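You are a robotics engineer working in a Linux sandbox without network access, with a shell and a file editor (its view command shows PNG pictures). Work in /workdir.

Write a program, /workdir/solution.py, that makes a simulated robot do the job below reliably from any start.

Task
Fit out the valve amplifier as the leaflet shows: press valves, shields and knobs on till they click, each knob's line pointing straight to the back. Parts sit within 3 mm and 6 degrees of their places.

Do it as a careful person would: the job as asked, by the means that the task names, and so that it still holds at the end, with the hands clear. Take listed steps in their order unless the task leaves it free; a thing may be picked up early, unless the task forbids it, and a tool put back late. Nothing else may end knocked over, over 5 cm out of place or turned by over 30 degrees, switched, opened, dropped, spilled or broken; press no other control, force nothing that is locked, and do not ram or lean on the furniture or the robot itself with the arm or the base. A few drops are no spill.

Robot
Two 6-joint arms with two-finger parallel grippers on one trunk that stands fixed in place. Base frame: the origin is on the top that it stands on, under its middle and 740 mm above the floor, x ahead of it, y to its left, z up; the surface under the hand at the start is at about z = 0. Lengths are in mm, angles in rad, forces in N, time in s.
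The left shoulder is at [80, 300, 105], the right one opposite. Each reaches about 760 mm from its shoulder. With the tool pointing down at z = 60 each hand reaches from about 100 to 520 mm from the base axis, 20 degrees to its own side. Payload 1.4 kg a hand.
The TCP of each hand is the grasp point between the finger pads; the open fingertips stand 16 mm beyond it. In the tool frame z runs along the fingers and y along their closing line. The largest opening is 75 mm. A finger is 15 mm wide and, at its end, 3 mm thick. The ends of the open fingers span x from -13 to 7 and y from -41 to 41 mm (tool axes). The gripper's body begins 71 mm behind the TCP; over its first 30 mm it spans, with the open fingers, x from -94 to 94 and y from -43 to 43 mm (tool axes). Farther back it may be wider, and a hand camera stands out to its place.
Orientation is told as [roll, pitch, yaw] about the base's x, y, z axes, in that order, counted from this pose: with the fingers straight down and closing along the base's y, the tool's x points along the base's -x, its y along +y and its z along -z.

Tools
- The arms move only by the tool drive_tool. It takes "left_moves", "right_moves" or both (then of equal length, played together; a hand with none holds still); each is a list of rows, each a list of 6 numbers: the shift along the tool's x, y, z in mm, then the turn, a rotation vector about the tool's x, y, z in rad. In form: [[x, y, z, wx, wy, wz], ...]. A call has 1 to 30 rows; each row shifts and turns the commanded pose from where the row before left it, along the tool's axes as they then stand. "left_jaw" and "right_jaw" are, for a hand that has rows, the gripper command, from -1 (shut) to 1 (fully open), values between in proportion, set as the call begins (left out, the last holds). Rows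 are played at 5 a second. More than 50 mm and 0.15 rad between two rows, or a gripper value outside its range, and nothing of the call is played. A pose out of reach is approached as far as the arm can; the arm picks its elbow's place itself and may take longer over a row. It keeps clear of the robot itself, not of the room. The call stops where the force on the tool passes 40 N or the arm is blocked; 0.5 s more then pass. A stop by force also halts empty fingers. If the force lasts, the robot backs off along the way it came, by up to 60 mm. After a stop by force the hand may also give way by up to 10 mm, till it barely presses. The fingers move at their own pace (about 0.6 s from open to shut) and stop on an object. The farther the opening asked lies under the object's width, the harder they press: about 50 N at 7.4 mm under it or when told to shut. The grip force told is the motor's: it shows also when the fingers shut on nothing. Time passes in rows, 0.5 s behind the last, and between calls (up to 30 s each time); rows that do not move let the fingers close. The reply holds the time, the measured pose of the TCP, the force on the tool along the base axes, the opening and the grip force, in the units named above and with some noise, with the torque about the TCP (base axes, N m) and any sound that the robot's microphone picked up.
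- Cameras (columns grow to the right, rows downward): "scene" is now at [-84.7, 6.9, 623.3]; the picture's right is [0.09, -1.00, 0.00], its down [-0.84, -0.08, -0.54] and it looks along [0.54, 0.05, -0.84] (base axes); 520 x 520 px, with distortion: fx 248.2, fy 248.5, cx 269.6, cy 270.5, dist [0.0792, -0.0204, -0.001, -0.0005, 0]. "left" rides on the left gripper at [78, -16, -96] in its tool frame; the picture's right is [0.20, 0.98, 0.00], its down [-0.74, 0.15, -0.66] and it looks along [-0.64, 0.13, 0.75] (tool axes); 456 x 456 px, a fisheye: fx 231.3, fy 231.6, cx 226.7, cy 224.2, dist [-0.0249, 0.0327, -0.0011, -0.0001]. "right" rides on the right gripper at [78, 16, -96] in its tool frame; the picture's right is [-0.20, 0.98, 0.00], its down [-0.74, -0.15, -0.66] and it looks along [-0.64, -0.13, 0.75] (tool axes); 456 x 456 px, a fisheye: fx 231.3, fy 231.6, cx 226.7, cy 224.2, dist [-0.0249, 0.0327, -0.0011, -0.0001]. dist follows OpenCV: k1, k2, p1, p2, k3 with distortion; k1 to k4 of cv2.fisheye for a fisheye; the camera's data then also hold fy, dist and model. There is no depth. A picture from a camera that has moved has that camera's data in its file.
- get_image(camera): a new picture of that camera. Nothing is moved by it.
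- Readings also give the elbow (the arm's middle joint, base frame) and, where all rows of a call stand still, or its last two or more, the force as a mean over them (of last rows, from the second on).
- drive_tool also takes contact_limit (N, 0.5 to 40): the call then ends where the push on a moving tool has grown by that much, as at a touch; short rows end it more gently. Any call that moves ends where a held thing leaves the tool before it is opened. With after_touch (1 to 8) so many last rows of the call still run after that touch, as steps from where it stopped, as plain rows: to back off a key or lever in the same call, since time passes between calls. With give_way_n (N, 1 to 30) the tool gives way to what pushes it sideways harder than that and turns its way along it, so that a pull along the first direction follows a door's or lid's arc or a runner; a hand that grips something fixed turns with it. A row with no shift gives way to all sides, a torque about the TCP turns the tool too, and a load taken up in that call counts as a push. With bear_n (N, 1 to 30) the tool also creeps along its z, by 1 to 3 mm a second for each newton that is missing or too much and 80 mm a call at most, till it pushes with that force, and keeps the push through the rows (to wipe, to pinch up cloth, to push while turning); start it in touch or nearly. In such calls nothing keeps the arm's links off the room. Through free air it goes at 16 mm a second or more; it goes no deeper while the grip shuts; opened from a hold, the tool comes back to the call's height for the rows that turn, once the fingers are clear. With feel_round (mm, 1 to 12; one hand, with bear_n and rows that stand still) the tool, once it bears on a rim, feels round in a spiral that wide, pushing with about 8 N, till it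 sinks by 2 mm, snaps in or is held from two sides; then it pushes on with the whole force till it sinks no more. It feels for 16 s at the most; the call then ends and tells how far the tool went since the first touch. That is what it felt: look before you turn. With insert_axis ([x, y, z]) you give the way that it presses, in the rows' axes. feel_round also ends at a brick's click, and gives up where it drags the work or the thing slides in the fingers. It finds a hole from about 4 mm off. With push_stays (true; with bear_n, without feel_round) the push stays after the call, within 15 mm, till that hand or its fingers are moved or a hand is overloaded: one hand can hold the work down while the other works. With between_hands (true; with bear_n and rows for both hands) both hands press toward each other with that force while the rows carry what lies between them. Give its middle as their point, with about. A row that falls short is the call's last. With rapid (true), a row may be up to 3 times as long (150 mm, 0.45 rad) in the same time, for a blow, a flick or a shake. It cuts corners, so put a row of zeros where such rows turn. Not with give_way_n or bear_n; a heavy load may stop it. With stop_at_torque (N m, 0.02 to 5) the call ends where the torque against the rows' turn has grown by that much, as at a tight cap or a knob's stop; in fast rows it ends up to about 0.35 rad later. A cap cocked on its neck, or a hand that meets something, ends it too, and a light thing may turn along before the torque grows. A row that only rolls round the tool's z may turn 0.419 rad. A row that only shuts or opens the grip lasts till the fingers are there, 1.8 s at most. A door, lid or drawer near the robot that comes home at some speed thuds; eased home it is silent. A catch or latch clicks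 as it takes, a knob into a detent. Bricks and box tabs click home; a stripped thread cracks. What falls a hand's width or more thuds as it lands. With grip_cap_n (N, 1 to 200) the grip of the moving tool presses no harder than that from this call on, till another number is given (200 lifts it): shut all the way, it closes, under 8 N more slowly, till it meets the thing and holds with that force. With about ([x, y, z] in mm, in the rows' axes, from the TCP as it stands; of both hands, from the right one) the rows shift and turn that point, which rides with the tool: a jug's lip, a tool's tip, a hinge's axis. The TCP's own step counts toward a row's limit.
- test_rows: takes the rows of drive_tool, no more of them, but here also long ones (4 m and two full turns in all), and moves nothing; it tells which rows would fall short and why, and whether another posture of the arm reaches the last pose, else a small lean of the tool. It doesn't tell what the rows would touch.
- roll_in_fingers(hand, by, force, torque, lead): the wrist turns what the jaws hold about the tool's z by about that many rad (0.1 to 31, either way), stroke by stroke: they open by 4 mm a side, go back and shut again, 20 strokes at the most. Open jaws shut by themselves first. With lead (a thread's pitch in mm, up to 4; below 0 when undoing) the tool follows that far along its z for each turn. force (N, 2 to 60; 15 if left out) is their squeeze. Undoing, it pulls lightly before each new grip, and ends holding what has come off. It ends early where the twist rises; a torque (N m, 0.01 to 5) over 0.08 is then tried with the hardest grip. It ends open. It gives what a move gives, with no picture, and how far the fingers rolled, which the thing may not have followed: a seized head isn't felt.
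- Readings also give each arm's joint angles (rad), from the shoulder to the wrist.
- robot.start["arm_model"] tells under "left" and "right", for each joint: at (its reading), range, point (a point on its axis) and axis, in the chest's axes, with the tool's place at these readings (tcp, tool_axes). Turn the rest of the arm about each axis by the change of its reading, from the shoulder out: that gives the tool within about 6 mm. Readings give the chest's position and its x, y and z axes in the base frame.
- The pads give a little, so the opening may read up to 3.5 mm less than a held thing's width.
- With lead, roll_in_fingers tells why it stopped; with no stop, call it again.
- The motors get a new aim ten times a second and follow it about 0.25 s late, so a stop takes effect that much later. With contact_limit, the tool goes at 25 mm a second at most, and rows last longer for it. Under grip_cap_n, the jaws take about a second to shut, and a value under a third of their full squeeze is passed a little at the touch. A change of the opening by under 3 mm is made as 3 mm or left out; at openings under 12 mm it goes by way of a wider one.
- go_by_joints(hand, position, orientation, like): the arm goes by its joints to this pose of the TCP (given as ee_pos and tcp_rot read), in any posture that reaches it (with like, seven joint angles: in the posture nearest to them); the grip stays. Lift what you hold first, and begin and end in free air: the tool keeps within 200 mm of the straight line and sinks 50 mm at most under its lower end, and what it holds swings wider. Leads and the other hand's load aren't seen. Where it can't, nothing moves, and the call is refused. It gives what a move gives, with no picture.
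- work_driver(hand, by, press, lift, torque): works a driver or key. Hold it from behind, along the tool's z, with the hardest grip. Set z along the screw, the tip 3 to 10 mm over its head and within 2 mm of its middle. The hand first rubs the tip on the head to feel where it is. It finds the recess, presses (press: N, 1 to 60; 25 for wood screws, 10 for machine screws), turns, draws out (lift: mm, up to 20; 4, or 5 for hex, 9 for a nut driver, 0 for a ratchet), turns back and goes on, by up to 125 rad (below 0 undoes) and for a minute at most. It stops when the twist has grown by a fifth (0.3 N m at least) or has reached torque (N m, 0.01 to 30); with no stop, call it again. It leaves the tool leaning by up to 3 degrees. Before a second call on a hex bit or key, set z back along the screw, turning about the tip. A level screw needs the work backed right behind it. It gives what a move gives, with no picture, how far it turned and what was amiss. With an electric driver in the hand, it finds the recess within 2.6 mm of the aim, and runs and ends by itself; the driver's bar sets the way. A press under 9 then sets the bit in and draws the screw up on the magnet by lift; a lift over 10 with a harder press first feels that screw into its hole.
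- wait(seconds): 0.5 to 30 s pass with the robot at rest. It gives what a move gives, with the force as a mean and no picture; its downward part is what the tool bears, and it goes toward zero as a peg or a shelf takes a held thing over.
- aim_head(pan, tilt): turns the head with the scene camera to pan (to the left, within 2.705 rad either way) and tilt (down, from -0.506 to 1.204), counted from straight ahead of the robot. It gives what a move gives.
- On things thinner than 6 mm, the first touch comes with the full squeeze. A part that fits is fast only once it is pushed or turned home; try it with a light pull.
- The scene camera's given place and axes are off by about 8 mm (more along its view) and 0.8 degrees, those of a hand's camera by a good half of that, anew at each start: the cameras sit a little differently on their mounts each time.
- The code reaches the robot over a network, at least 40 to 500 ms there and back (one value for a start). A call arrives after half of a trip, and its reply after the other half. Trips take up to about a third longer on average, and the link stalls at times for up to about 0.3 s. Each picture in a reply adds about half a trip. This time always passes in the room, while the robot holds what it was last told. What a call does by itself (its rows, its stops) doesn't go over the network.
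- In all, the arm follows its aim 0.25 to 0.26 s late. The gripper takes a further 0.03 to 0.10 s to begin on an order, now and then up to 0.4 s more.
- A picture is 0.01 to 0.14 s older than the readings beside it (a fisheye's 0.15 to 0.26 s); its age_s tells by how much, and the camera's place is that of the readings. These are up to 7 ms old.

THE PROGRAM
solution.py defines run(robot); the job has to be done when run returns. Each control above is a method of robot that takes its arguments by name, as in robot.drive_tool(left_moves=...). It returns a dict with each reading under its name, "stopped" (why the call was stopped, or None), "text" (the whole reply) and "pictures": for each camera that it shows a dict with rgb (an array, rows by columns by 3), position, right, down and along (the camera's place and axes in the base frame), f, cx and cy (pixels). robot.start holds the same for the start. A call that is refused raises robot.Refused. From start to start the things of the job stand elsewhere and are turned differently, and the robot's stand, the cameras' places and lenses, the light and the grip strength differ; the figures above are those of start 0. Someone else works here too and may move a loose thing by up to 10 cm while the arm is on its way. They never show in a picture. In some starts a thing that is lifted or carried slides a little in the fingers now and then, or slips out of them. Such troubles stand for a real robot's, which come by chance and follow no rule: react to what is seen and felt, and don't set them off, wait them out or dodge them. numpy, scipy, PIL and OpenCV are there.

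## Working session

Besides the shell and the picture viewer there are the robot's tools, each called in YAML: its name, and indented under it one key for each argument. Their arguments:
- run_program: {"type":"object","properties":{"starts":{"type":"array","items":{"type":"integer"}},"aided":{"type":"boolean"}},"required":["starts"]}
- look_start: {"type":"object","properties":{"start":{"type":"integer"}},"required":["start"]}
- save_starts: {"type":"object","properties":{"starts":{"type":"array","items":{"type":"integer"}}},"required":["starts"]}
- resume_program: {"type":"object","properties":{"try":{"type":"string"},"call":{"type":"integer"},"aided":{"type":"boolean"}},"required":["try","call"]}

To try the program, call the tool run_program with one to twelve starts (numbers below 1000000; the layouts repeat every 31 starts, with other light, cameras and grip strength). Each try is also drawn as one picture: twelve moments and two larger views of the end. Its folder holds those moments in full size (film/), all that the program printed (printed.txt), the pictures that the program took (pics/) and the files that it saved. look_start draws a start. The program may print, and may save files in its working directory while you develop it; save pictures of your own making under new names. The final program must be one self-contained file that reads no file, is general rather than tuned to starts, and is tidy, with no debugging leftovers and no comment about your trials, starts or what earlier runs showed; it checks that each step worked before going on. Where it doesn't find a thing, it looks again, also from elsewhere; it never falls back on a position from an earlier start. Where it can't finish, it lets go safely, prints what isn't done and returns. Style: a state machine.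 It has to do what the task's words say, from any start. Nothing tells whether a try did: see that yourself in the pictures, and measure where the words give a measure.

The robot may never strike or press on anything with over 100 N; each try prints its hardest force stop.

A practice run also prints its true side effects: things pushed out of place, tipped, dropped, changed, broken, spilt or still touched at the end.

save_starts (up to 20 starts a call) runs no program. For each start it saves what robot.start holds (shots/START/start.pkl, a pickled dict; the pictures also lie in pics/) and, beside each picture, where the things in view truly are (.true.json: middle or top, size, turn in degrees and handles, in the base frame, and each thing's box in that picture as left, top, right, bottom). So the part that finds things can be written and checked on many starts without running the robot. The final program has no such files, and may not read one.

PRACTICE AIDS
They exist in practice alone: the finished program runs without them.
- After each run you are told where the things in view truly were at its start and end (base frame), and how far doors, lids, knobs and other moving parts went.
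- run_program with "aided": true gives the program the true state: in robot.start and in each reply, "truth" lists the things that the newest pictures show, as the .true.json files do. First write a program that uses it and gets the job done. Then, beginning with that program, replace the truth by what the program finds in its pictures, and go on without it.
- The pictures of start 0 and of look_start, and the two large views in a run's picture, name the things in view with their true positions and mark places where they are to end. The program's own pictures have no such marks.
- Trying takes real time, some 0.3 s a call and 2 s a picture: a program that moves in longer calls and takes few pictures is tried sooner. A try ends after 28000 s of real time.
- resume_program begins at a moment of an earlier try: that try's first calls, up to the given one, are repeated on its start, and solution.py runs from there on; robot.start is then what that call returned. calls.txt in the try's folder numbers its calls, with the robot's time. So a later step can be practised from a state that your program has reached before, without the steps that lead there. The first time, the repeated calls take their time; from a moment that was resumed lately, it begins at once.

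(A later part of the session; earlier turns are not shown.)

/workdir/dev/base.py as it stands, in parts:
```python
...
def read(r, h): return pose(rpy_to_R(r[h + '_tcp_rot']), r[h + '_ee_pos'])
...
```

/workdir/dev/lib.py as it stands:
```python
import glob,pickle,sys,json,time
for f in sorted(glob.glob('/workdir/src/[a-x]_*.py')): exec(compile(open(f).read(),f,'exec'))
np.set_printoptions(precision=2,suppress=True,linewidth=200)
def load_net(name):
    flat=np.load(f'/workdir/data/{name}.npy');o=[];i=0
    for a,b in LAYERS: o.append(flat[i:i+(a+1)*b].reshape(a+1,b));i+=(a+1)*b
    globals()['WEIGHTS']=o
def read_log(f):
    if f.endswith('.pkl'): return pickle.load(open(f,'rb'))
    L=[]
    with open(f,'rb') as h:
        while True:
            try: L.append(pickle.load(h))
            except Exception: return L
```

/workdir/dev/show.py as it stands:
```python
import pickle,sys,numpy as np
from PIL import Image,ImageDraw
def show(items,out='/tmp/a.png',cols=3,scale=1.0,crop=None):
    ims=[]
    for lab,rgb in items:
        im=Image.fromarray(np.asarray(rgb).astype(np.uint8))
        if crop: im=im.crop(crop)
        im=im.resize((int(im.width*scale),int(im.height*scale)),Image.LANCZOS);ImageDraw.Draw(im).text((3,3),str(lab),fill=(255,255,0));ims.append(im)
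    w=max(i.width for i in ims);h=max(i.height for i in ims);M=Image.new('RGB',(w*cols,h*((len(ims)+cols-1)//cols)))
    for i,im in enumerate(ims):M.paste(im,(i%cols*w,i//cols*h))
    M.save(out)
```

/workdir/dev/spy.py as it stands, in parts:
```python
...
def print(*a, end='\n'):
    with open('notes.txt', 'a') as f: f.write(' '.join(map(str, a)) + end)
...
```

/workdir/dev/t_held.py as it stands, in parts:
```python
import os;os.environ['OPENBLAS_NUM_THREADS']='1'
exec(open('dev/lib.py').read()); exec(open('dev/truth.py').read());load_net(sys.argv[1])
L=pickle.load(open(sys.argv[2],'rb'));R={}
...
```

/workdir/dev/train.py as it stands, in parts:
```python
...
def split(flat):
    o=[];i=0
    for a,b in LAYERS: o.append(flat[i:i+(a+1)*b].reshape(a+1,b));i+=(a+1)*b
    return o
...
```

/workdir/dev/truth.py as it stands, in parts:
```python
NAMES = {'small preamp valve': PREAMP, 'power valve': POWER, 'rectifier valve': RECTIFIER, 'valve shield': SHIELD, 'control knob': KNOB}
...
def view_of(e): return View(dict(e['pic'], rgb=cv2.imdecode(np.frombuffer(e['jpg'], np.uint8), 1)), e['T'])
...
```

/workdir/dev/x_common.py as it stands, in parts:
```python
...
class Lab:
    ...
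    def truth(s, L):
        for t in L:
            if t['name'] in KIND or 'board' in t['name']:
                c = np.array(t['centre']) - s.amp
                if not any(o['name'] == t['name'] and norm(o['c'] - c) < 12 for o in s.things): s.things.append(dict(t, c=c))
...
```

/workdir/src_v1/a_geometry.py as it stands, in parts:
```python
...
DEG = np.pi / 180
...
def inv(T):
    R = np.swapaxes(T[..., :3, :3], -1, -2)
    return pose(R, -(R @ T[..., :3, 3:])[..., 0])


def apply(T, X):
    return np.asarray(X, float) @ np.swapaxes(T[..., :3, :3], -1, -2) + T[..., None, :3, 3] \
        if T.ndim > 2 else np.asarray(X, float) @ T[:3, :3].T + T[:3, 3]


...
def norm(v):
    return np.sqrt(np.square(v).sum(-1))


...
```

```bash
cd /workdir; cat > dev/notes.sh <<'E'
for d in "$@"; do echo "=== $d"; sed -E -e 's/ \[-?0\.0 -?0\.0 -?0\.0\]//g' -e 's/Setback in/SB/' -e 's/(left|right) hand out of reach, approached as far as the arm can: row [0-9]+ \(row [0-9]+:/OOR/' -e 's/stopped in row [0-9]+ \((left|right) hand\): //' -e 's/the force on the tool passed its limit at/FORCE/' -e 's/ \(the readings are from after the stop\);//' -e 's/SB [a-z_]+: the (left|right) arm was stopped.*//' -e 's/there is no clear way for the/NOWAY/' -e 's/al \[-?0\.[0-6] -?0\.[0-6] -?0\.[0-9]\] t[01]\/[01]/al/g' -e 's/foot \[ ?-?0\.[0-9]? +-?0\.[0-9]? +([0-9.]+) ?\]/f\1/g' -e 's/ F \[[^]]*\]//' -e 's/; short by.*//' $d/notes.txt | grep -v '^ *$' | uniq | cut -c1-${W:-260}; done
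E
bash dev/notes.sh runs/022_start104 | head -5;  bash dev/notes.sh runs/022_start10[5-9] runs/022_start11[01] | grep -vE '^#[0-9]+ [a-z ]+\[[^]]*\] t0/0( y0)? [lr][0-9]+@-?[0-9]+ seat \| al( y0)?( f[0-9.]+)? SNAP [0-9]+ => t0/[01]( y-?[01])?$' | grep -v '^SURVEY'
```

```text
=== runs/022_start104
SURVEY t=394 found 13 lacking [0, 0, 0, 0, 0] []
#65 rectif [47, 349, 55] t0/0 l7@7 seat (shift 6 show) (shift 7 show) (shift 10 align) | al [0.3 0.1 -0.5] t2/4 foot [-3.8 -2.5  9.7] (shift 5 press) RETRY (shift 5 align) | al [-0.1 0.2 0.6] t4/4 foot [-3.  -2.2 10.2] RETRY (shift 5 align) (shift 4 align) (sh
 (shift 8 align) (shift 13 align) (shift 6 align) (shift 10 align) (shift 6 align) (shift 7 align) (shift 7 align) (shift 7 align) | al [0.1 0.0 0.1] t9/9 foot [ 4.7  4.4 10.7] (shift 9 press) (shift 16 retry) RETRY (shift 13 align) (shift 6 align) (shift 10 a
 (shift 7 align) (shift 12 align) (shift 7 align) (shift 10 align) (shift 7 align) (shift 8 align) (shift 7 align) (shift 7 align) | al [-0.2 -0.1 -0.3] t9/9 foot [ 4.7  4.3 10.7] (shift 9 press) (shift 15 retry) RETRY (shift 12 align) (shift 6 align) (shift 1
=== runs/022_start105
#175 preamp [-28, 357, 39] t0/0 l7@-0 seat | al f6. RETRY | al f5.1 SNAP 16 => t0/0
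#209 preamp [-135, 274, 10] t91/91 l25@-105 rest90 toRest PUT [-1.3 0.3 -0.2] t89/91
#219 preamp [161, 333, 10] t91/91 l21@60 seat | al [0.1 0.1 -0.0] t1/2 f4. (shift 5 press) SNAP 16 => [-1.0 0.0 0.0] t0/2
#297 shield [72, -202, 23] t90/90 r19@60 rest0 toRest PUT [0.4 -0.7 0.0] t0/0
#305 shield [182, -328, 31] t0/0 r11@15 seat | al f0.8 LEFT
#391 knob [-30, -226, 18] t0/0 y0 r6@7 seat | al [0.1 -0.3 -0.2] t1/2 y0 f7.9 SNAP 17 => t0/0 y0
REVIEW t=3365 ['[0.0 0.0 0.0] t0/0 y0', '[0.0 0.0 0.0] t0/0 y0', '[0.0 0.0 0.0] t0/0 y0', '[0.0 0.0 0.0] t0/0 y0']
All valves, shields and knobs are fitted.
calls 1272 pictures 443 minutes 39 cpu 199
=== runs/022_start106
#67 rectif [34, 352, 55] t0/0 l9@23 seat | al f8.1 LEFT
#91 rectif [57, 54, 109] t0/1 l9@15 seat f5.5 SNAP 22 => t0/0
#101 power  [38, 228, 53] t0/0 l8@15 seat
  !! show t=856.3 #111 right q [-0.78, -0.63, -0.39, 0.63, -0.15, -0.05] f 22 | OOR the arm can't take that pose from this posture
 | al f5.3 LEFT
#123 power  [56, -55, 103] t0/1 l8@15 seat f4.9 SNAP 22 => t0/0
#133 power  [36, 291, 53] t0/1 l8@15 seat | al f5.4 SNAP 22 => t0/0
#159 preamp [-32, 226, 39] t0/0 l6@15 seat | al f5.3 LEFT
#183 preamp [1, -56, 92] t0/3 r9@15 seat foot [-0.3 -1.5  4. ] SNAP 19 => [-2.0 1.0 0.0] t0/4
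#193 preamp [-33, 288, 39] t0/0 l6@15 seat | al f6.1 RETRY | al f5.1 SNAP 19 => t0/0
#227 preamp [-146, 348, 10] t91/91 l14@60 seat | al [0.2 -0.2 -0.2] t1/2 f5.4 LEFT
#249 preamp [1, 56, 92] t0/4 l9@23 seat f5.3 SNAP 19 => [-1.0 0.0 0.0] t0/3
#259 shield [42, -357, 40] t0/0 r8@15 seat | al (shift 7 retry) RETRY | al [-0.3 -0.2 -0.3] t2/2 SNAP 31 => t0/0
#289 shield [42, -295, 40] t0/0 r10@23 seatSB carry: NOWAY right arm
SB align: the right arm does not reach that far
SB lift: the right arm does not reach that far
SB recover: the right arm does not reach that far
#312 shield [42, -233, 40] t0/0 r10@30 seat | al t7/7
  !! press t=2594.8 #342 right q [1.18, 0.45, -0.42, 1.1, -0.52, 0.95] f 27 | the arm was blocked; 
 RETRY (shift 10 align) (shift 10 align) (shift 5 align) | al [-0.2 -0.8 0.2] t5/5
  !! press t=2774.6 #360 right q [1.25, 0.38, -0.27, 0.98, -0.64, 0.94] f 23 | the arm was blocked; 
 (shift 6 retry) RETRY (shift 12 align) (shift 9 align)
  !! align t=2905.9 #374 right q [1.24, 0.29, -0.11, 0.81, -0.67, 0.96] f 23 | the arm was blocked; 
 (shift 9 lift) (shift 4 lift) (shift 5 align) (shift 5 align) (shift 6 align)
  !! align t=3001.2 #388 right q [1.32, 0.33, -0.07, 0.77, -0.97, 1.13] f 23 | the arm was blocked; 
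 (shift 6 align) (shift 8 align) (shift 9 align) (shift 4 align)
  !! align t=3126.1 #404 right q [1.4, 0.54, -0.24, 1.13, -1.34, 1.54] f 23 | the arm was blocked; 
 (shift 5 lift)
ENOUGH fitted 7
calls 1347 pictures 406 minutes 42 cpu 210
=== runs/022_start107
#69 rectif [42, 357, 55] t0/0 l8@15 seat | al [-0.3 0.1 0.3] t1/2 foot [1.2 2.2 7.1] LEFT
#91 rectif [57, 56, 109] t0/2 r10@15 seat foot [-1.4  2.4 11. ] RETRY | al f4.9 SNAP 22 => t0/0
#109 power  [42, 295, 53] t0/0 l8@23 seat
  !! align t=923.2 #125 left q [-0.98, 0.62, -0.54, 1.12, 0.04, 0.06] f 22 | FORCE 49 N 
SB align: the power valve has turned in the fingers
  !! recover t=954.6 #129 left q [-0.97, 0.89, -3.0, 1.46, 0.05, 0.06] f 22 | FORCE 40 N 
  !! recover t=956.7 #129 left q [-0.97, 0.67, -0.65, 1.2, 0.05, 0.06] f 22 | FORCE 45 N 
 PUT [1.0 1.3 -14.1] t2/2the power valve is gone from its place
#135 power  [47, 293, 63] [1.0 1.3 -14.1] t2/2
#139 power  [42, 233, 53] t0/0 l8@23 seatSB carry: NOWAY left arm
SB lift: the left arm does not reach that far
SB recover: the left arm does not reach that far
#161 power  [20, 334, 30] t103/103 l27@-75 rest90 toRest PUT [-3.4 2.2 1.2] t89/92
#171 power  [-183, 179, 15] t92/92 l23@60 seat | al f5. (shift 6 press) LEFT
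#195 power  [56, -55, 102] t0/0 r8@23 seat f4.4 SNAP 19 => t0/0
#209 power  [-13, -80, 69] t93/93 r27@60 seat | al t1/1 f5. (shift 5 press) LEFT
#231 power  [56, 0, 102] t0/1 r10@15 seat f3.9 SNAP 25 HEARD(pop release #237) => [0.0 55.0 0.0] t0/0the preamp valve is gone from its place
#241 preamp [-28, 357, 39] [-8.0 -62.0 29.0] t0/91
#301 preamp [-20, 419, 10] t91/91 l18@52 seatSB pick: moved
#307 preamp [-15, 411, 10] t91/91 l20@52 seat | al f6. RETRY | al f4.6 SNAP 19 => [-1.0 0.0 0.0] t0/1
#343 shield [42, -233, 40] t0/0 r8@15 seatSB pick: the fingers closed to 0 mm on the shield
#347 shield [42, -233, 40] t0/0 r8@15 seat HEARD(pop align #369) | al [-0.4 -0.1 -0.1] t2/2 RETRY | al SNAP 24 => t0/0
#393 shield [36, -284, 23] t90/90 r31@90 rest90SB pick: moved
#399 shield [61, -341, 23] t90/90 r22@60 rest0SB pick: the fingers closed to 0 mm on the shield
#405 shield [64, -341, 23] t90/90 r22@60 rest0SB pick: moved
#410 shield [40, -284, 23] t90/90 r31@68 seatSB pick: the fingers closed to 0 mm on the shield
the shield is gone from its place
#416 shield [64, -341, 23] [25.0 -62.0 0.0] t90/90
#418 shield [369, -249, 14] t90/90
#421 shield [369, -249, 14] t90/90SB make_plan: no grasp reaches the shield
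the shield is gone from its place
#421 shield [369, -249, 14] t90/90
#423 shield [369, -249, 14] t90/90
#425 shield [369, -249, 14] t90/90
#427 shield [369, -249, 14] t90/90
#432 shield [369, -249, 14] t90/90SB make_plan: no grasp reaches the shield
#433 shield [369, -249, 14] t90/90SB make_plan: no grasp reaches the shield
#437 shield [39, -279, 23] t90/90 r15@52 rest0SB pick: moved
#443 shield [38, -272, 23] t90/90 r21@60 seat (shift 5 show)
ENOUGH fitted 7
calls 1310 pictures 451 minutes 43 cpu 322
=== runs/022_start108
#79 rectif [42, 357, 55] t0/0 l7@15 seat | al f7. LEFT
#103 rectif [57, 55, 109] t0/1 l9@15 seat foot [1.2 0.7 5.2] SNAP 22 => [-1.0 0.0 0.0] t0/1
#113 power  [38, 295, 54] t7/7 l9@23 seatSB pick: moved
#116 power  [42, 233, 53] t0/0 l10@15 seat (shift 4 show) (shift 4 show) | al foot [-2.   1.9 11.1] RETRY | al [0.3 0.3 -0.0] t2/1 f5.4
  !! press t=915.0 #144 left q [-0.9, 0.67, -0.61, 1.26, -0.1, 0.36] f 22 | OOR the arm would meet the other arm
 RETRY
  !! release t=923.9 #146 left q [-0.9, 0.7, -0.52, 1.23, -0.1, 0.36] f 22 | FORCE 40 N 
SB inspect: NOWAY left arm
#150 power  [43, 295, 53] t0/0 l7@15 seat | al f7.7 LEFT
#172 power  [56, 0, 107] t0/0 l10@15 seat foot [1.1 0.6 5.2] SNAP 22 => t0/1
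#236 preamp [-125, 358, 10] t91/91 l15@60 seat
  !! show t=1618.9 #246 right q [0.53, -0.66, 1.06, 0.16, 0.29, 1.61] f 19 | OOR the arm would meet the other arm
 | al f4. SNAP 16 => t0/0
#260 shield [42, -357, 40] t0/0 r9@23 seat | al [-0.3 0.2 0.2] t2/2 RETRY | al [-0.2 -0.1 -0.3] t2/2 RETRY | al [-0.0 0.1 -0.2] t2/2 RETRY | al [-0.4 0.3 -0.4] t2/2 foot [-2.2 -1.1  6.1] LEFT
#348 shield [-3, 54, 93] t0/1 l8@15 seat | al SNAP 20 => t0/0
#364 shield [127, -364, 14] t90/90 r17@-52 rest0 toRest PUT [-1.4 -0.2 2.3] t1/0
#372 shield [-167, -65, 31] t0/0 r9@30 seat | al f1.1 LEFT
#394 shield [0, 0, 88] t0/0 l8@15 seat | al
ENOUGH fitted 7
calls 1170 pictures 404 minutes 42 cpu 619
=== runs/022_start109
#80 rectif [44, 349, 55] t0/0 l7@15 seat | al foot [1.1 0.2 8.4] LEFTthe rectifier is gone from its place
#104 rectif [56, 55, 105] [-1.0 0.0 -3.0] t0/1
#110 rectif [146, 171, 18] t87/87 l31@-98 rest90 toRest PUT [6.1 5.5 1.4] t90/88
#120 rectif [145, 331, 17] t88/88 l23@52 seat | al foot [ 0.8 -1.6  5.1] SNAP 21 => [-1.0 1.0 0.0] t0/1
#196 preamp [-27, 288, 39] t0/0 l7@15 seat | al f6. RETRY | al f6.2 RETRY | al f5. SNAP 19 => t0/0
#234 preamp [-26, 350, 39] t0/0 l6@15 seat | al f5.9 RETRY | al f6.1 RETRY | al f5.3 SNAP 19 => t0/0
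#298 shield [40, -385, 23] t89/89 r17@-52 rest0 toRest PUT [-0.2 0.4 -0.2] t0/0
#332 shield [93, -191, 15] t92/92 r33@90 rest90 toRest PUT [-1.8 1.3 -0.0] t90/90
#342 shield [-211, -82, 14] t90/90 r30@90 rest90 toRest PUT [-1.2 0.2 -0.4] t90/90
#352 shield [-184, -66, 14] t90/90 r30@-90 rest90 toRest PUT [1.1 -1.8 -0.2] t90/90
#362 shield [-202, -96, 14] t90/90 r20@-52 rest0 toRest PUT [0.4 -0.1 -0.2] t0/0
#370 shield [-150, -163, 31] t0/0 r7@15 seat | al f1.1 LEFT
#410 shield [72, -331, 23] t90/90 r31@98 rest90 toRest PUT [-4.5 -11.5 -0.3] t90/90
#420 shield [-179, 66, 14] t90/90 l15@52 rest0 toRest PUT [-0.9 0.2 0.8] t1/0
ENOUGH fitted 11
calls 1373 pictures 501 minutes 42 cpu 279
=== runs/022_start110
#72 rectif [40, 357, 55] t0/0 l8@7 seat | al f7.8 LEFT
#96 rectif [56, 54, 109] t0/1 l8@15 seat foot [ 1.3 -0.   4.9] SNAP 22 => [-1.0 1.0 0.0] t0/2
#158 preamp [-34, 235, 39] t0/0 l8@15 seat | al
  !! press t=1306.1 #180 left q [-1.11, 0.71, -0.67, 1.25, 0.18, -0.78] f 8 | OOR the arm would meet the other arm
 f7.4 RETRY | al
  !! press t=1322.2 #188 left q [-1.11, 0.73, -0.72, 1.29, 0.18, -0.78] f 8 | OOR the arm would meet the other arm
SB lift: NOWAY right arm
SB recover: the left arm does not reach that far
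SB inspect: NOWAY right arm
Not fitted: preamp valve, preamp valve, preamp valve, shield, shield, shield, knob, knob, knob, knob
calls 528 pictures 192 minutes 18 cpu 93
=== runs/022_start111
#76 rectif [42, 357, 55] t0/0 l7@15 seat | al f5.5 SNAP 22 => [-1.0 0.0 0.0] t0/1
#128 power  [40, 230, 54] t0/6 l8@15 seatSB pick: moved
#159 preamp [-28, 357, 39] t0/0 l8@30 seat | al f6. RETRY | al t1/1 f6. RETRY | al f6. RETRY | al f6. RETRY | al f4.2 SNAP 16 => t0/0
#213 preamp [-28, 295, 39] t0/0 l6@15 seat | al f6.1 RETRY | al f4.3 SNAP 16 => t0/0
#273 shield [42, -295, 40] t0/0 r9@23 seat | al f1.1 LEFT
#297 shield [0, 55, 88] t0/0 l9@15 seat | al [-0.2 -0.0 0.1] t2/2 SNAP 20 => t0/0
#315 shield [51, -335, 23] t90/90 r19@60 rest0 toRest PUT [-1.1 1.4 0.2] t1/0
#349 shield [106, -189, 14] t90/90 r32@90 rest90 toRest
  !! put_down t=2145.0 #354 right q [1.61, 0.43, 0.01, 1.1, 0.01, -0.43] f 20 | OOR the arm would meet the robot's body
SB carry: NOWAY right arm
 toRest (shift 62 put_down)SB put_down: the right arm does not reach that far
 toRest PUT [-4.8 -3.1 -0.5] t89/90
#369 shield [-162, 49, 14] t90/90 r33@-90 rest90 toRest PUT [-0.6 -0.3 -0.7] t89/90
#379 shield [-170, 52, 14] t90/90 l20@-45 rest0 toRest (shift 61 put_down)SB put_down: the left arm does not reach that far
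 toRest PUT [3.0 50.2 1.5] t91/90the shield is gone from its place
#392 shield [127, 238, 15] [3.0 50.2 1.5] t91/90
#398 shield [124, 188, 14] t90/90 l20@-52 rest0 toRest (shift 64 put_down)SB put_down: the left arm does not reach that far
 toRest PUT [5.4 -5.5 -0.3] t90/90
#411 shield [132, 359, 14] t90/90 l20@-52 rest0 toRest (shift 64 put_down)SB put_down: the left arm does not reach that far
 toRest PUT [-7.3 3.6 -0.6] t90/90
#424 shield [-158, 92, 14] t90/90 r18@-45 rest0 toRest PUT [-1.4 0.9 1.3] t2/0
#432 shield [186, -219, 31] t0/1 r10@23 seat | al [-0.4 -0.1 -0.2] t2/1 f1. LEFT
#518 knob [-93, -352, 9] t0/0 y0 r7@23 seat | al [0.4 0.0 -0.1] t2/2 y0 f6. SNAP 17 => t0/0 y0
#544 knob [34, -240, 18] t0/0 y0 r10@15 seat
ENOUGH fitted 12
calls 1494 pictures 558 minutes 42 cpu 263
```

```bash
cd /workdir; cat > dev/v_seq.py <<'E'
exec(open('dev/lib.py').read()); exec(open('dev/truth.py').read())
sys.path.insert(0,'dev')
from show import show
items=[]
for a in sys.argv[1:]:
    r,idx=a.split(':');L=read_log(glob.glob(f'data/{r.replace("/","_start")}.*')[0])
    for i in map(int,idx.split(',')):
        e=L[i];v=view_of(e);items.append((f"{r} {i} {e['tag']} {e['cam'][0]} p{e['patches']} w{e['opening']:.0f}",255*(v.rgb/255)**.75))
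show(items,'/tmp/a.png',cols=min(len(items),4) if len(items)<13 else 5,scale=.8 if len(items)<13 else .65)
E
cat > dev/p_seq.py <<'E'
exec(open('dev/lib.py').read()); exec(open('dev/truth.py').read())
np.set_printoptions(precision=1)
for a in sys.argv[1:]:
    r,idx,word=a.split(':');L=read_log(glob.glob(f'data/{r.replace("/","_start")}.*')[0]);i0,i1=map(int,idx.split('-'));print('--',a)
    for i in range(i0,i1+1):
        e=L[i]
        if e['held'] and e['held'][2]!=e['cam']: continue
        ts=sorted([t for t in e['truth'] if word in t['name'] and t['name'] in NAMES],key=lambda t:norm(t['centre']-e['amp']-e['tool'][:3,3]))[:1]
        print(i,e['tag'],e['cam'][0],int(e['time']),'p',e['patches'],'w',e['opening'],'q',np.round(e['q'],2).tolist(),'tcp',e['tool'][:3,3],*[(t['centre']-e['amp'],t['tilt'],'in tool',apply(inv(e['tool']),t['centre']-e['amp']),'ytilt',round(np.arcsin(e['tool'][2,1])/DEG,1)) for t in ts])
E
python3 dev/p_seq.py 022/107:119-128:power 022/104:66-84:rect 022/107:341-348:shield 022/102:92-98:rect 022/109:98-103:rect 022/103:131-135:power | sed 's/array//g; s/np.float64//g'
```

```text
-- 022/107:119-128:power
119 show l 886 p 20 w 27.6 q [-1.01, 0.52, -0.58, 1.48, -0.26, 0.15] tcp [-56.4   3.5 167.8] (([-60.,   0., 150.]), 19, 'in tool', ([ 2.1,  0.7, 18.4]), 'ytilt', (-16.7))
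121 show l 897 p 14 w 27.6 q [-0.96, 0.55, -0.52, 1.17, 0.21, -0.18] tcp [ 49.4  -2.8 138.3] (([ 54.,  -5., 120.]), 4, 'in tool', ([ 2.4,  0.3, 18.8]), 'ytilt', (3.9))
123 align l 919 p 11 w 27.6 q [-0.98, 0.82, -1.02, 1.38, 0.04, 0.05] tcp [ 53.9 -49.5 152.4] (([ 57., -54., 135.]), 0, 'in tool', ([ 1.8,  0.3, 18.1]), 'ytilt', (0.2))
125 lift l 925 p 14 w 27.6 q [-0.98, 0.64, -0.6, 1.16, 0.04, 0.06] tcp [ 42.  -33.8 125.8] (([ 45., -38., 109.]), 0, 'in tool', ([ 1.5,  0.5, 17.5]), 'ytilt', (0.0))
126 lift l 937 p 15 w 27.6 q [-0.97, 0.74, -0.87, 1.38, 0.04, 0.06] tcp [ 41.2 -32.7 146.8] (([ 43., -36., 129.]), 2, 'in tool', ([ 2.4, -0. , 18. ]), 'ytilt', (-0.2))
127 align l 951 p 0 w 27.6 q [-0.98, 0.93, -3.0, 1.51, 0.04, 0.06] tcp [-74.6 113.8 539.3] (([ 57., -46., 119.]), 4, 'in tool', ([463.4, -39.1, -56.6]), 'ytilt', (7.1))
-- 022/104:66-84:rect
66 pick l 417 p 0 w 50.0 q [0.38, 0.06, 0.38, 0.94, 0.01, -0.08] tcp [ 43.  347.   73.7] (([ 47., 349.,  55.]), 0, 'in tool', ([-1.8, -0.3, 19.1]), 'ytilt', (-0.1))
67 lift l 419 p 0 w 34.8 q [0.38, 0.06, 0.38, 0.94, 0.01, -0.08] tcp [ 42.9 347.3  73.5] (([ 47., 349.,  55.]), 0, 'in tool', ([-1.8, -0.5, 18.9]), 'ytilt', (-0.1))
68 lift l 422 p 0 w 34.8 q [0.37, 0.04, 0.3, 1.04, 0.01, -0.09] tcp [ 43.  346.4  98.3] (([ 46., 348.,  78.]), 0, 'in tool', ([-0.6, -0.1, 20.6]), 'ytilt', (0.0))
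69 show l 437 p 12 w 34.2 q [-0.75, 0.08, 0.08, 1.24, -0.1, 1.6] tcp [ 40.3  58.6 144.1] (([ 38.,  55., 125.]), 2, 'in tool', ([-2.9, -1.3, 19.3]), 'ytilt', (5.9))
71 show l 462 p 18 w 34.2 q [-0.81, 0.23, -0.09, 1.26, 0.08, 0.82] tcp [ 45.4  46.6 145. ] (([ 47.,  44., 126.]), 6, 'in tool', ([-2.5, -1.3, 19. ]), 'ytilt', (8.6))
73 show l 486 p 13 w 34.2 q [-0.48, -0.72, 0.75, 0.9, -0.43, -0.01] tcp [-85.4 107.1 139.8] (([-79.,  95., 126.]), 40, 'in tool', ([-1.9, -0.2, 19.4]), 'ytilt', (-21.8))
75 show l 507 p 16 w 34.1 q [-0.56, 0.25, -0.13, 1.29, 0.01, -0.48] tcp [ 51.9  63.5 147.5] (([ 56.,  62., 128.]), 6, 'in tool', ([-1.9, -0.9, 19.9]), 'ytilt', (-1.5))
77 show l 528 p 16 w 34.1 q [-0.57, 0.46, -0.41, 1.47, -0.16, 0.28] tcp [ 65.9  56.  146. ] (([ 65.,  52., 127.]), 12, 'in tool', ([-1.9, -1. , 19.3]), 'ytilt', (-7.4))
79 align l 551 p 13 w 34.1 q [-0.84, 0.2, -0.06, 1.36, 0.12, 1.66] tcp [ 55.5  55.5 151.1] (([ 55.,  57., 131.]), 13, 'in tool', ([-2.5, -1.3, 20. ]), 'ytilt', (-0.6))
81 align l 560 p 6 w 34.0 q [-0.71, 0.19, -0.03, 1.33, -0.1, 1.79] tcp [ 59.5  56.7 136.6] (([ 56.,  55., 117.]), 3, 'in tool', ([-2.3, -1.4, 19.8]), 'ytilt', (1.4))
83 align l 563 p 7 w 34.0 q [-0.71, 0.19, -0.03, 1.33, -0.11, 1.79] tcp [ 58.2  56.5 136.1] (([ 55.,  55., 117.]), 3, 'in tool', ([-2. , -1.3, 19.3]), 'ytilt', (1.2))
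-- 022/107:341-348:shield
341 inspect r 2605 p 0 w 74.8 q [-0.15, -0.03, 0.29, 0.96, 0.15, 0.5] tcp [  87.2 -249.9  125.4] (([  42., -233.,   40.]), 0, 'in tool', ([ 60.3, -36.4,  68.3]), 'ytilt', (14.7))
342 inspect r 2612 p 12 w 74.8 q [0.01, 0.04, 0.28, 1.14, 0.36, -1.3] tcp [  68.2 -230.4  102.5] (([  42., -233.,   40.]), 0, 'in tool', ([30.4, 21.1, 56.9]), 'ytilt', (2.8))
343 pick r 2623 p 4 w 40.7 q [0.09, -0.22, 0.42, 0.97, 0.01, 0.0] tcp [  41.2 -225.3  130.1] (([  42., -233.,   40.]), 0, 'in tool', ([30.5, -7.8, 84.8]), 'ytilt', (0.1))
344 pick r 2627 p 0 w 40.7 q [0.1, -0.13, 0.53, 0.77, 0.01, 0.0] tcp [  57.9 -219.5   81.8] (([  42., -233.,   40.]), 0, 'in tool', ([ 29.3, -13. ,  34. ]), 'ytilt', (0.1))
345 inspect r 2650 p 0 w 41.4 q [0.21, -0.08, 0.25, 1.02, -0.2, 0.11] tcp [  72.7 -217.6  144.7] (([  42., -233.,   40.]), 0, 'in tool', ([66. ,  1. , 88.2]), 'ytilt', (-9.4))
346 inspect r 2657 p 11 w 41.4 q [0.09, 0.22, 0.05, 1.32, 0.2, -1.33] tcp [  86.5 -234.5  110.3] (([  42., -233.,   40.]), 0, 'in tool', ([18.5, 35.5, 72.9]), 'ytilt', (6.5))
347 pick r 2666 p 20 w 41.4 q [0.02, -0.14, 0.45, 1.01, 0.25, -0.91] tcp [  39.6 -239.3  101. ] (([  42., -233.,   40.]), 0, 'in tool', ([11. ,  2.5, 60.3]), 'ytilt', (-0.3))
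348 pick r 2669 p 11 w 41.4 q [0.08, -0.08, 0.57, 0.81, 0.23, -0.85] tcp [  48.9 -226.2   57.3] (([  42., -233.,   40.]), 0, 'in tool', ([14. ,  1.1, 13.9]), 'ytilt', (-0.6))
-- 022/102:92-98:rect
93 inspect r 631 p 17 w 74.9 q [1.44, -0.29, 0.74, 0.56, -0.66, -1.82] tcp [ -5.4  74.3 154.4] (([ 56.,  55., 109.]), 1, 'in tool', ([22.8, 40.2, 63.8]), 'ytilt', (-23.3))
94 inspect r 637 p 10 w 74.9 q [0.75, 0.07, 0.07, 1.19, 0.44, -1.74] tcp [ 58.6  65.4 160.2] (([ 56.,  55., 109.]), 1, 'in tool', ([22.6, 25.3, 39.8]), 'ytilt', (-18.2))
95 pick r 642 p 17 w 50.0 q [0.8, 0.23, -0.19, 1.39, 0.18, -0.93] tcp [ 59.3  38.2 167.7] (([163., 139.,  17.]), 87, 'in tool', ([ -40.5, -119.6,  166.4]), 'ytilt', (0.0))
96 pick r 646 p 15 w 50.0 q [0.83, 0.24, -0.02, 1.2, 0.18, -0.91] tcp [ 58.2  51.1 121.2] (([163., 139.,  17.]), 87, 'in tool', ([ -40.3, -118.6,  117.7]), 'ytilt', (0.2))
97 inspect r 658 p 20 w 50.0 q [1.01, 0.18, -0.18, 1.3, 0.15, -1.48] tcp [ 36.1 105.7 186.1] (([163., 139.,  17.]), 87, 'in tool', ([115.6, -58.7, 170.2]), 'ytilt', (-14.7))
98 inspect r 663 p 10 w 50.0 q [1.1, 0.21, -0.18, 1.18, -0.38, -0.03] tcp [ 39.   92.5 183.7] (([163., 139.,  17.]), 87, 'in tool', ([-32.7, -19.5, 209.4]), 'ytilt', (-19.3))
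-- 022/109:98-103:rect
98 align l 683 p 14 w 34.4 q [-0.7, 0.31, -0.14, 1.23, -0.26, 1.03] tcp [ 56.3  58.7 128.6] (([ 56.,  55., 116.]), 1, 'in tool', ([-0.2,  0.2, 13.1]), 'ytilt', (0.8))
100 press l 690 p 16 w 34.3 q [-0.7, 0.33, -0.14, 1.22, -0.26, 1.03] tcp [ 57.8  58.7 121.1] (([ 57.,  55., 108.]), 1, 'in tool', ([-0.3, -0.1, 13.7]), 'ytilt', (0.1))
102 inspect l 713 p 21 w 50.3 q [-0.97, 0.36, -0.23, 1.3, 0.03, 1.2] tcp [ 30.3  15.9 141.3] (([146., 171.,  18.]), 87, 'in tool', ([191.9,  -6.5, 125.6]), 'ytilt', (7.4))
103 inspect l 721 p 8 w 50.3 q [-0.78, 0.52, -0.49, 1.36, 0.24, -0.73] tcp [ 75.1  20.9 143.8] (([146., 171.,  18.]), 87, 'in tool', ([-24. , 141.1, 151.3]), 'ytilt', (4.5))
-- 022/103:131-135:power
132 press l 773 p 14 w 27.6 q [-0.96, 0.75, -0.8, 1.25, -0.02, 0.09] tcp [ 53.2 -51.5 132.6] (([ 56., -55., 106.]), 1, 'in tool', ([ 6. ,  0.5, 26.3]), 'ytilt', (0.3))
134 inspect r 794 p 20 w 74.9 q [-0.02, -0.04, 0.49, 1.19, 0.79, 1.73] tcp [  25.2 -105.8  157.5] (([ 0., -5., 76.]), 91, 'in tool', ([ 10. , -28.8, 128.5]), 'ytilt', (-6.4))
135 inspect r 801 p 10 w 74.9 q [0.55, -0.06, 0.19, 1.09, -0.22, 0.9] tcp [ 42.1 -83.8 164.8] (([ 0., -5., 76.]), 91, 'in tool', ([102.6,  42.7,  59.2]), 'ytilt', (9.9))
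```

```bash
cd /workdir && ls -la . src dev data && wc -l src/*.py dev/*.py && df -h . && free -m
```

```text
.:
total 220
drwxr-xr-x 11 agent agent   4096 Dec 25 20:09 .
drwxr-xr-x 22 root  root    4096 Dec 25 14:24 ..
-rw-r--r--  1 agent agent    245 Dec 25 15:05 build.py
drwxr-xr-x  2 agent agent   4096 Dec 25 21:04 data
drwxr-xr-x  2 agent agent   4096 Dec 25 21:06 dev
-rw-r--r--  1 agent agent   1015 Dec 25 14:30 kin.py
-rw-r--r--  1 agent agent    849 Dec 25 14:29 lst.py
-rw-r--r--  1 agent agent    588 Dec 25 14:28 mont.py
drwxr-xr-x  2 agent agent   4096 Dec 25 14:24 pics
drwxr-xr-x 49 agent agent   4096 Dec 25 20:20 runs
drwxr-xr-x 33 agent agent   4096 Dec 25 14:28 shots
-rw-r--r--  1 agent agent 161709 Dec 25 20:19 solution.py
drwxr-xr-x  2 agent agent   4096 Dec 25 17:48 src
drwxr-xr-x  2 agent agent   4096 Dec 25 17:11 src_v0
drwxr-xr-x  2 agent agent   4096 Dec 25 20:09 src_v1
drwxr-xr-x  3 agent agent   4096 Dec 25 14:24 start0

data:
total 1262332
drwxr-xr-x  2 agent agent      4096 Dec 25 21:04 .
drwxr-xr-x 11 agent agent      4096 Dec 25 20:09 ..
-rw-r--r--  1 agent agent  32030583 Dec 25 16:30 018_start10.pkl
-rw-r--r--  1 agent agent  30373043 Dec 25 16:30 018_start13.pkl
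-rw-r--r--  1 agent agent  21511351 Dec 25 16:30 019_start0.pkl
-rw-r--r--  1 agent agent  20659473 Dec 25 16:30 019_start1.pkl
-rw-r--r--  1 agent agent  19608755 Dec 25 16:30 019_start12.pkl
-rw-r--r--  1 agent agent  17933355 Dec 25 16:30 019_start17.pkl
-rw-r--r--  1 agent agent  20083328 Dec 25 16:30 019_start19.pkl
-rw-r--r--  1 agent agent   1327449 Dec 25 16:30 019_start2.pkl
-rw-r--r--  1 agent agent  20399347 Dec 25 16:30 019_start23.pkl
-rw-r--r--  1 agent agent  22396974 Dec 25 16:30 019_start26.pkl
-rw-r--r--  1 agent agent  21700900 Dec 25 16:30 019_start28.pkl
-rw-r--r--  1 agent agent  31463585 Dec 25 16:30 019_start4.pkl
-rw-r--r--  1 agent agent  19649309 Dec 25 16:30 019_start8.pkl
-rw-r--r--  1 agent agent   2821521 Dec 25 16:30 019_start9.pkl
-rw-r--r--  1 agent agent   9451270 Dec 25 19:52 020_start41.pkl
-rw-r--r--  1 agent agent 200112164 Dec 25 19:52 020_start44.pkl
-rw-r--r--  1 agent agent  15443386 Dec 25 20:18 021_start41.log
-rw-r--r--  1 agent agent  45144940 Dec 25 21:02 022_start100.log
-rw-r--r--  1 agent agent  35832003 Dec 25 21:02 022_start101.log
-rw-r--r--  1 agent agent  41266162 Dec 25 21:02 022_start102.log
-rw-r--r--  1 agent agent  44914309 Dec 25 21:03 022_start103.log
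-rw-r--r--  1 agent agent  59929433 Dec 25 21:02 022_start104.log
-rw-r--r--  1 agent agent  34303019 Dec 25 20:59 022_start105.log
-rw-r--r--  1 agent agent  35436001 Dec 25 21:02 022_start106.log
-rw-r--r--  1 agent agent  41093400 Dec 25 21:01 022_start107.log
-rw-r--r--  1 agent agent  36505474 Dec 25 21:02 022_start108.log
-rw-r--r--  1 agent agent  43669453 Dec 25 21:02 022_start109.log
-rw-r--r--  1 agent agent  16709853 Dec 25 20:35 022_start110.log
-rw-r--r--  1 agent agent  37526077 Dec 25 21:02 022_start111.log
-rw-r--r--  1 agent agent      2686 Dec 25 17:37 found_start0.pkl
-rw-r--r--  1 agent agent      2686 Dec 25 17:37 found_start1.pkl
-rw-r--r--  1 agent agent      2686 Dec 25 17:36 found_start10.pkl
-rw-r--r--  1 agent agent      2686 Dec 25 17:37 found_start12.pkl
-rw-r--r--  1 agent agent      2686 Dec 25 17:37 found_start13.pkl
-rw-r--r--  1 agent agent      2686 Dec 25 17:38 found_start17.pkl
-rw-r--r--  1 agent agent      2686 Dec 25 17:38 found_start19.pkl
-rw-r--r--  1 agent agent      2686 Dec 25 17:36 found_start23.pkl
-rw-r--r--  1 agent agent      2522 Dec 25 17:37 found_start26.pkl
-rw-r--r--  1 agent agent      2686 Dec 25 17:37 found_start28.pkl
-rw-r--r--  1 agent agent      2686 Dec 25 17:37 found_start4.pkl
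-rw-r--r--  1 agent agent      2686 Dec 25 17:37 found_start8.pkl
-rw-r--r--  1 agent agent      4595 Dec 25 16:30 lying0.tab
-rw-r--r--  1 agent agent      1790 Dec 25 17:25 net0.log
-rw-r--r--  1 agent agent    281080 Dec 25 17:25 net0.npy
-rw-r--r--  1 agent agent    281080 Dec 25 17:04 net00.npy
-rw-r--r--  1 agent agent    281080 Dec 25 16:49 t0.0015.npy
-rw-r--r--  1 agent agent    281080 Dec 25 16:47 t0.004.npy
-rw-r--r--  1 agent agent 312020009 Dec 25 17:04 train0.set

dev:
total 48936
drwxr-xr-x  2 agent agent     4096 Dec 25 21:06 .
drwxr-xr-x 11 agent agent     4096 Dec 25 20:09 ..
-rw-r--r--  1 agent agent     2906 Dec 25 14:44 amp.py
-rw-r--r--  1 agent agent     8228 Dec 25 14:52 base.py
-rw-r--r--  1 agent agent   858339 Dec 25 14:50 cal.pkl
-rw-r--r--  1 agent agent     1289 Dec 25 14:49 cal1.py
-rw-r--r--  1 agent agent     2667 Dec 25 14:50 cal2.py
-rw-r--r--  1 agent agent     6767 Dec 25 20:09 collect.py
-rw-r--r--  1 agent agent     1241 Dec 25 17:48 embed.py
-rw-r--r--  1 agent agent     1964 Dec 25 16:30 lab0.py
-rw-r--r--  1 agent agent     1806 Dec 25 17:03 labels0.py
-rw-r--r--  1 agent agent      918 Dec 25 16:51 layouts.py
-rw-r--r--  1 agent agent      582 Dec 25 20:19 lib.py
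-rw-r--r--  1 agent agent   788964 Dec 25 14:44 map.pkl
-rw-r--r--  1 agent agent 24518214 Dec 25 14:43 map0.pkl
-rw-r--r--  1 agent agent     2886 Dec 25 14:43 meas.py
-rw-r--r--  1 agent agent     2275 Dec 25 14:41 mkmap.py
-rw-r--r--  1 agent agent     2537 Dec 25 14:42 mkmap2.py
-rw-r--r--  1 agent agent     2542 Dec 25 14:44 mkmap3.py
-rw-r--r--  1 agent agent      137 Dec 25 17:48 names.py
-rw-r--r--  1 agent agent      697 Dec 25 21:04 notes.sh
-rw-r--r--  1 agent agent      795 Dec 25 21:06 p_seq.py
-rw-r--r--  1 agent agent      257 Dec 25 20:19 pack.py
-rw-r--r--  1 agent agent 23729332 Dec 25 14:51 pics1.pkl
-rw-r--r--  1 agent agent     1539 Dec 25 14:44 print.b64
-rw-r--r--  1 agent agent      603 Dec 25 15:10 show.py
-rw-r--r--  1 agent agent     5690 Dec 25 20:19 spy.py
-rw-r--r--  1 agent agent     1183 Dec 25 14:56 stiff.py
-rw-r--r--  1 agent agent     1532 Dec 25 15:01 t_cal.py
-rw-r--r--  1 agent agent     2191 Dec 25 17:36 t_find.py
-rw-r--r--  1 agent agent     1678 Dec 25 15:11 t_fric.py
-rw-r--r--  1 agent agent     1637 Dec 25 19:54 t_held.py
-rw-r--r--  1 agent agent      849 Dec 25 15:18 t_id.py
-rw-r--r--  1 agent agent     1751 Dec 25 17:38 t_plan.py
-rw-r--r--  1 agent agent     1748 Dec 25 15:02 t_self.py
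-rw-r--r--  1 agent agent     1393 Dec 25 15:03 t_self2.py
-rw-r--r--  1 agent agent    10277 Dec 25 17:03 train.py
-rw-r--r--  1 agent agent     2358 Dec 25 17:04 truth.py
-rw-r--r--  1 agent agent      744 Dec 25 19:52 v_al.py
-rw-r--r--  1 agent agent      791 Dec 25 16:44 v_knob.py
-rw-r--r--  1 agent agent      513 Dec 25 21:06 v_seq.py
-rw-r--r--  1 agent agent     1703 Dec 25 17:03 vis.py
-rw-r--r--  1 agent agent     3373 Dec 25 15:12 x1.py
-rw-r--r--  1 agent agent     1844 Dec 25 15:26 x2.py
-rw-r--r--  1 agent agent     4029 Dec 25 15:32 x3.py
-rw-r--r--  1 agent agent     6224 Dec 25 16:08 x4.py
-rw-r--r--  1 agent agent     5607 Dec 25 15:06 x_common.py

src:
total 168
drwxr-xr-x  2 agent agent  4096 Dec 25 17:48 .
drwxr-xr-x 11 agent agent  4096 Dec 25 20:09 ..
-rw-r--r--  1 agent agent  8586 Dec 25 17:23 a_geometry.py
-rw-r--r--  1 agent agent 11685 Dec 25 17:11 b_amp.py
-rw-r--r--  1 agent agent  8161 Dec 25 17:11 c_space.py
-rw-r--r--  1 agent agent 11679 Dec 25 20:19 d_arm.py
-rw-r--r--  1 agent agent  3053 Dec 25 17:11 e_parts.py
-rw-r--r--  1 agent agent  7398 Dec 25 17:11 f_sight.py
-rw-r--r--  1 agent agent  6557 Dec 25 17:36 f_table.py
-rw-r--r--  1 agent agent  8145 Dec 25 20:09 g_plan.py
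-rw-r--r--  1 agent agent 21376 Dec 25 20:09 h_job.py
-rw-r--r--  1 agent agent 62475 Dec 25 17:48 w_weights.py
   227 src/a_geometry.py
   212 src/b_amp.py
   166 src/c_space.py
   224 src/d_arm.py
    73 src/e_parts.py
   144 src/f_sight.py
   115 src/f_table.py
   147 src/g_plan.py
   423 src/h_job.py
   486 src/w_weights.py
    46 dev/amp.py
   161 dev/base.py
    23 dev/cal1.py
    37 dev/cal2.py
    87 dev/collect.py
    17 dev/embed.py
    28 dev/lab0.py
    26 dev/labels0.py
    17 dev/layouts.py
    14 dev/lib.py
    48 dev/meas.py
    33 dev/mkmap.py
    48 dev/mkmap2.py
    49 dev/mkmap3.py
     1 dev/names.py
     9 dev/p_seq.py
     5 dev/pack.py
    11 dev/show.py
    72 dev/spy.py
    21 dev/stiff.py
    24 dev/t_cal.py
    32 dev/t_find.py
    23 dev/t_fric.py
    20 dev/t_held.py
    15 dev/t_id.py
    25 dev/t_plan.py
    39 dev/t_self.py
    23 dev/t_self2.py
   134 dev/train.py
    29 dev/truth.py
    12 dev/v_al.py
     9 dev/v_knob.py
     9 dev/v_seq.py
    20 dev/vis.py
    48 dev/x1.py
    30 dev/x2.py
    53 dev/x3.py
    89 dev/x4.py
    85 dev/x_common.py
  3689 total
Filesystem      Size  Used Avail Use% Mounted on
/dev/vda        252G  3.4G   78G   5% /
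               total        used        free      shared  buff/cache   available
Mem:            3984         367        3193          13         659        3617
Swap:              0           0           0
```

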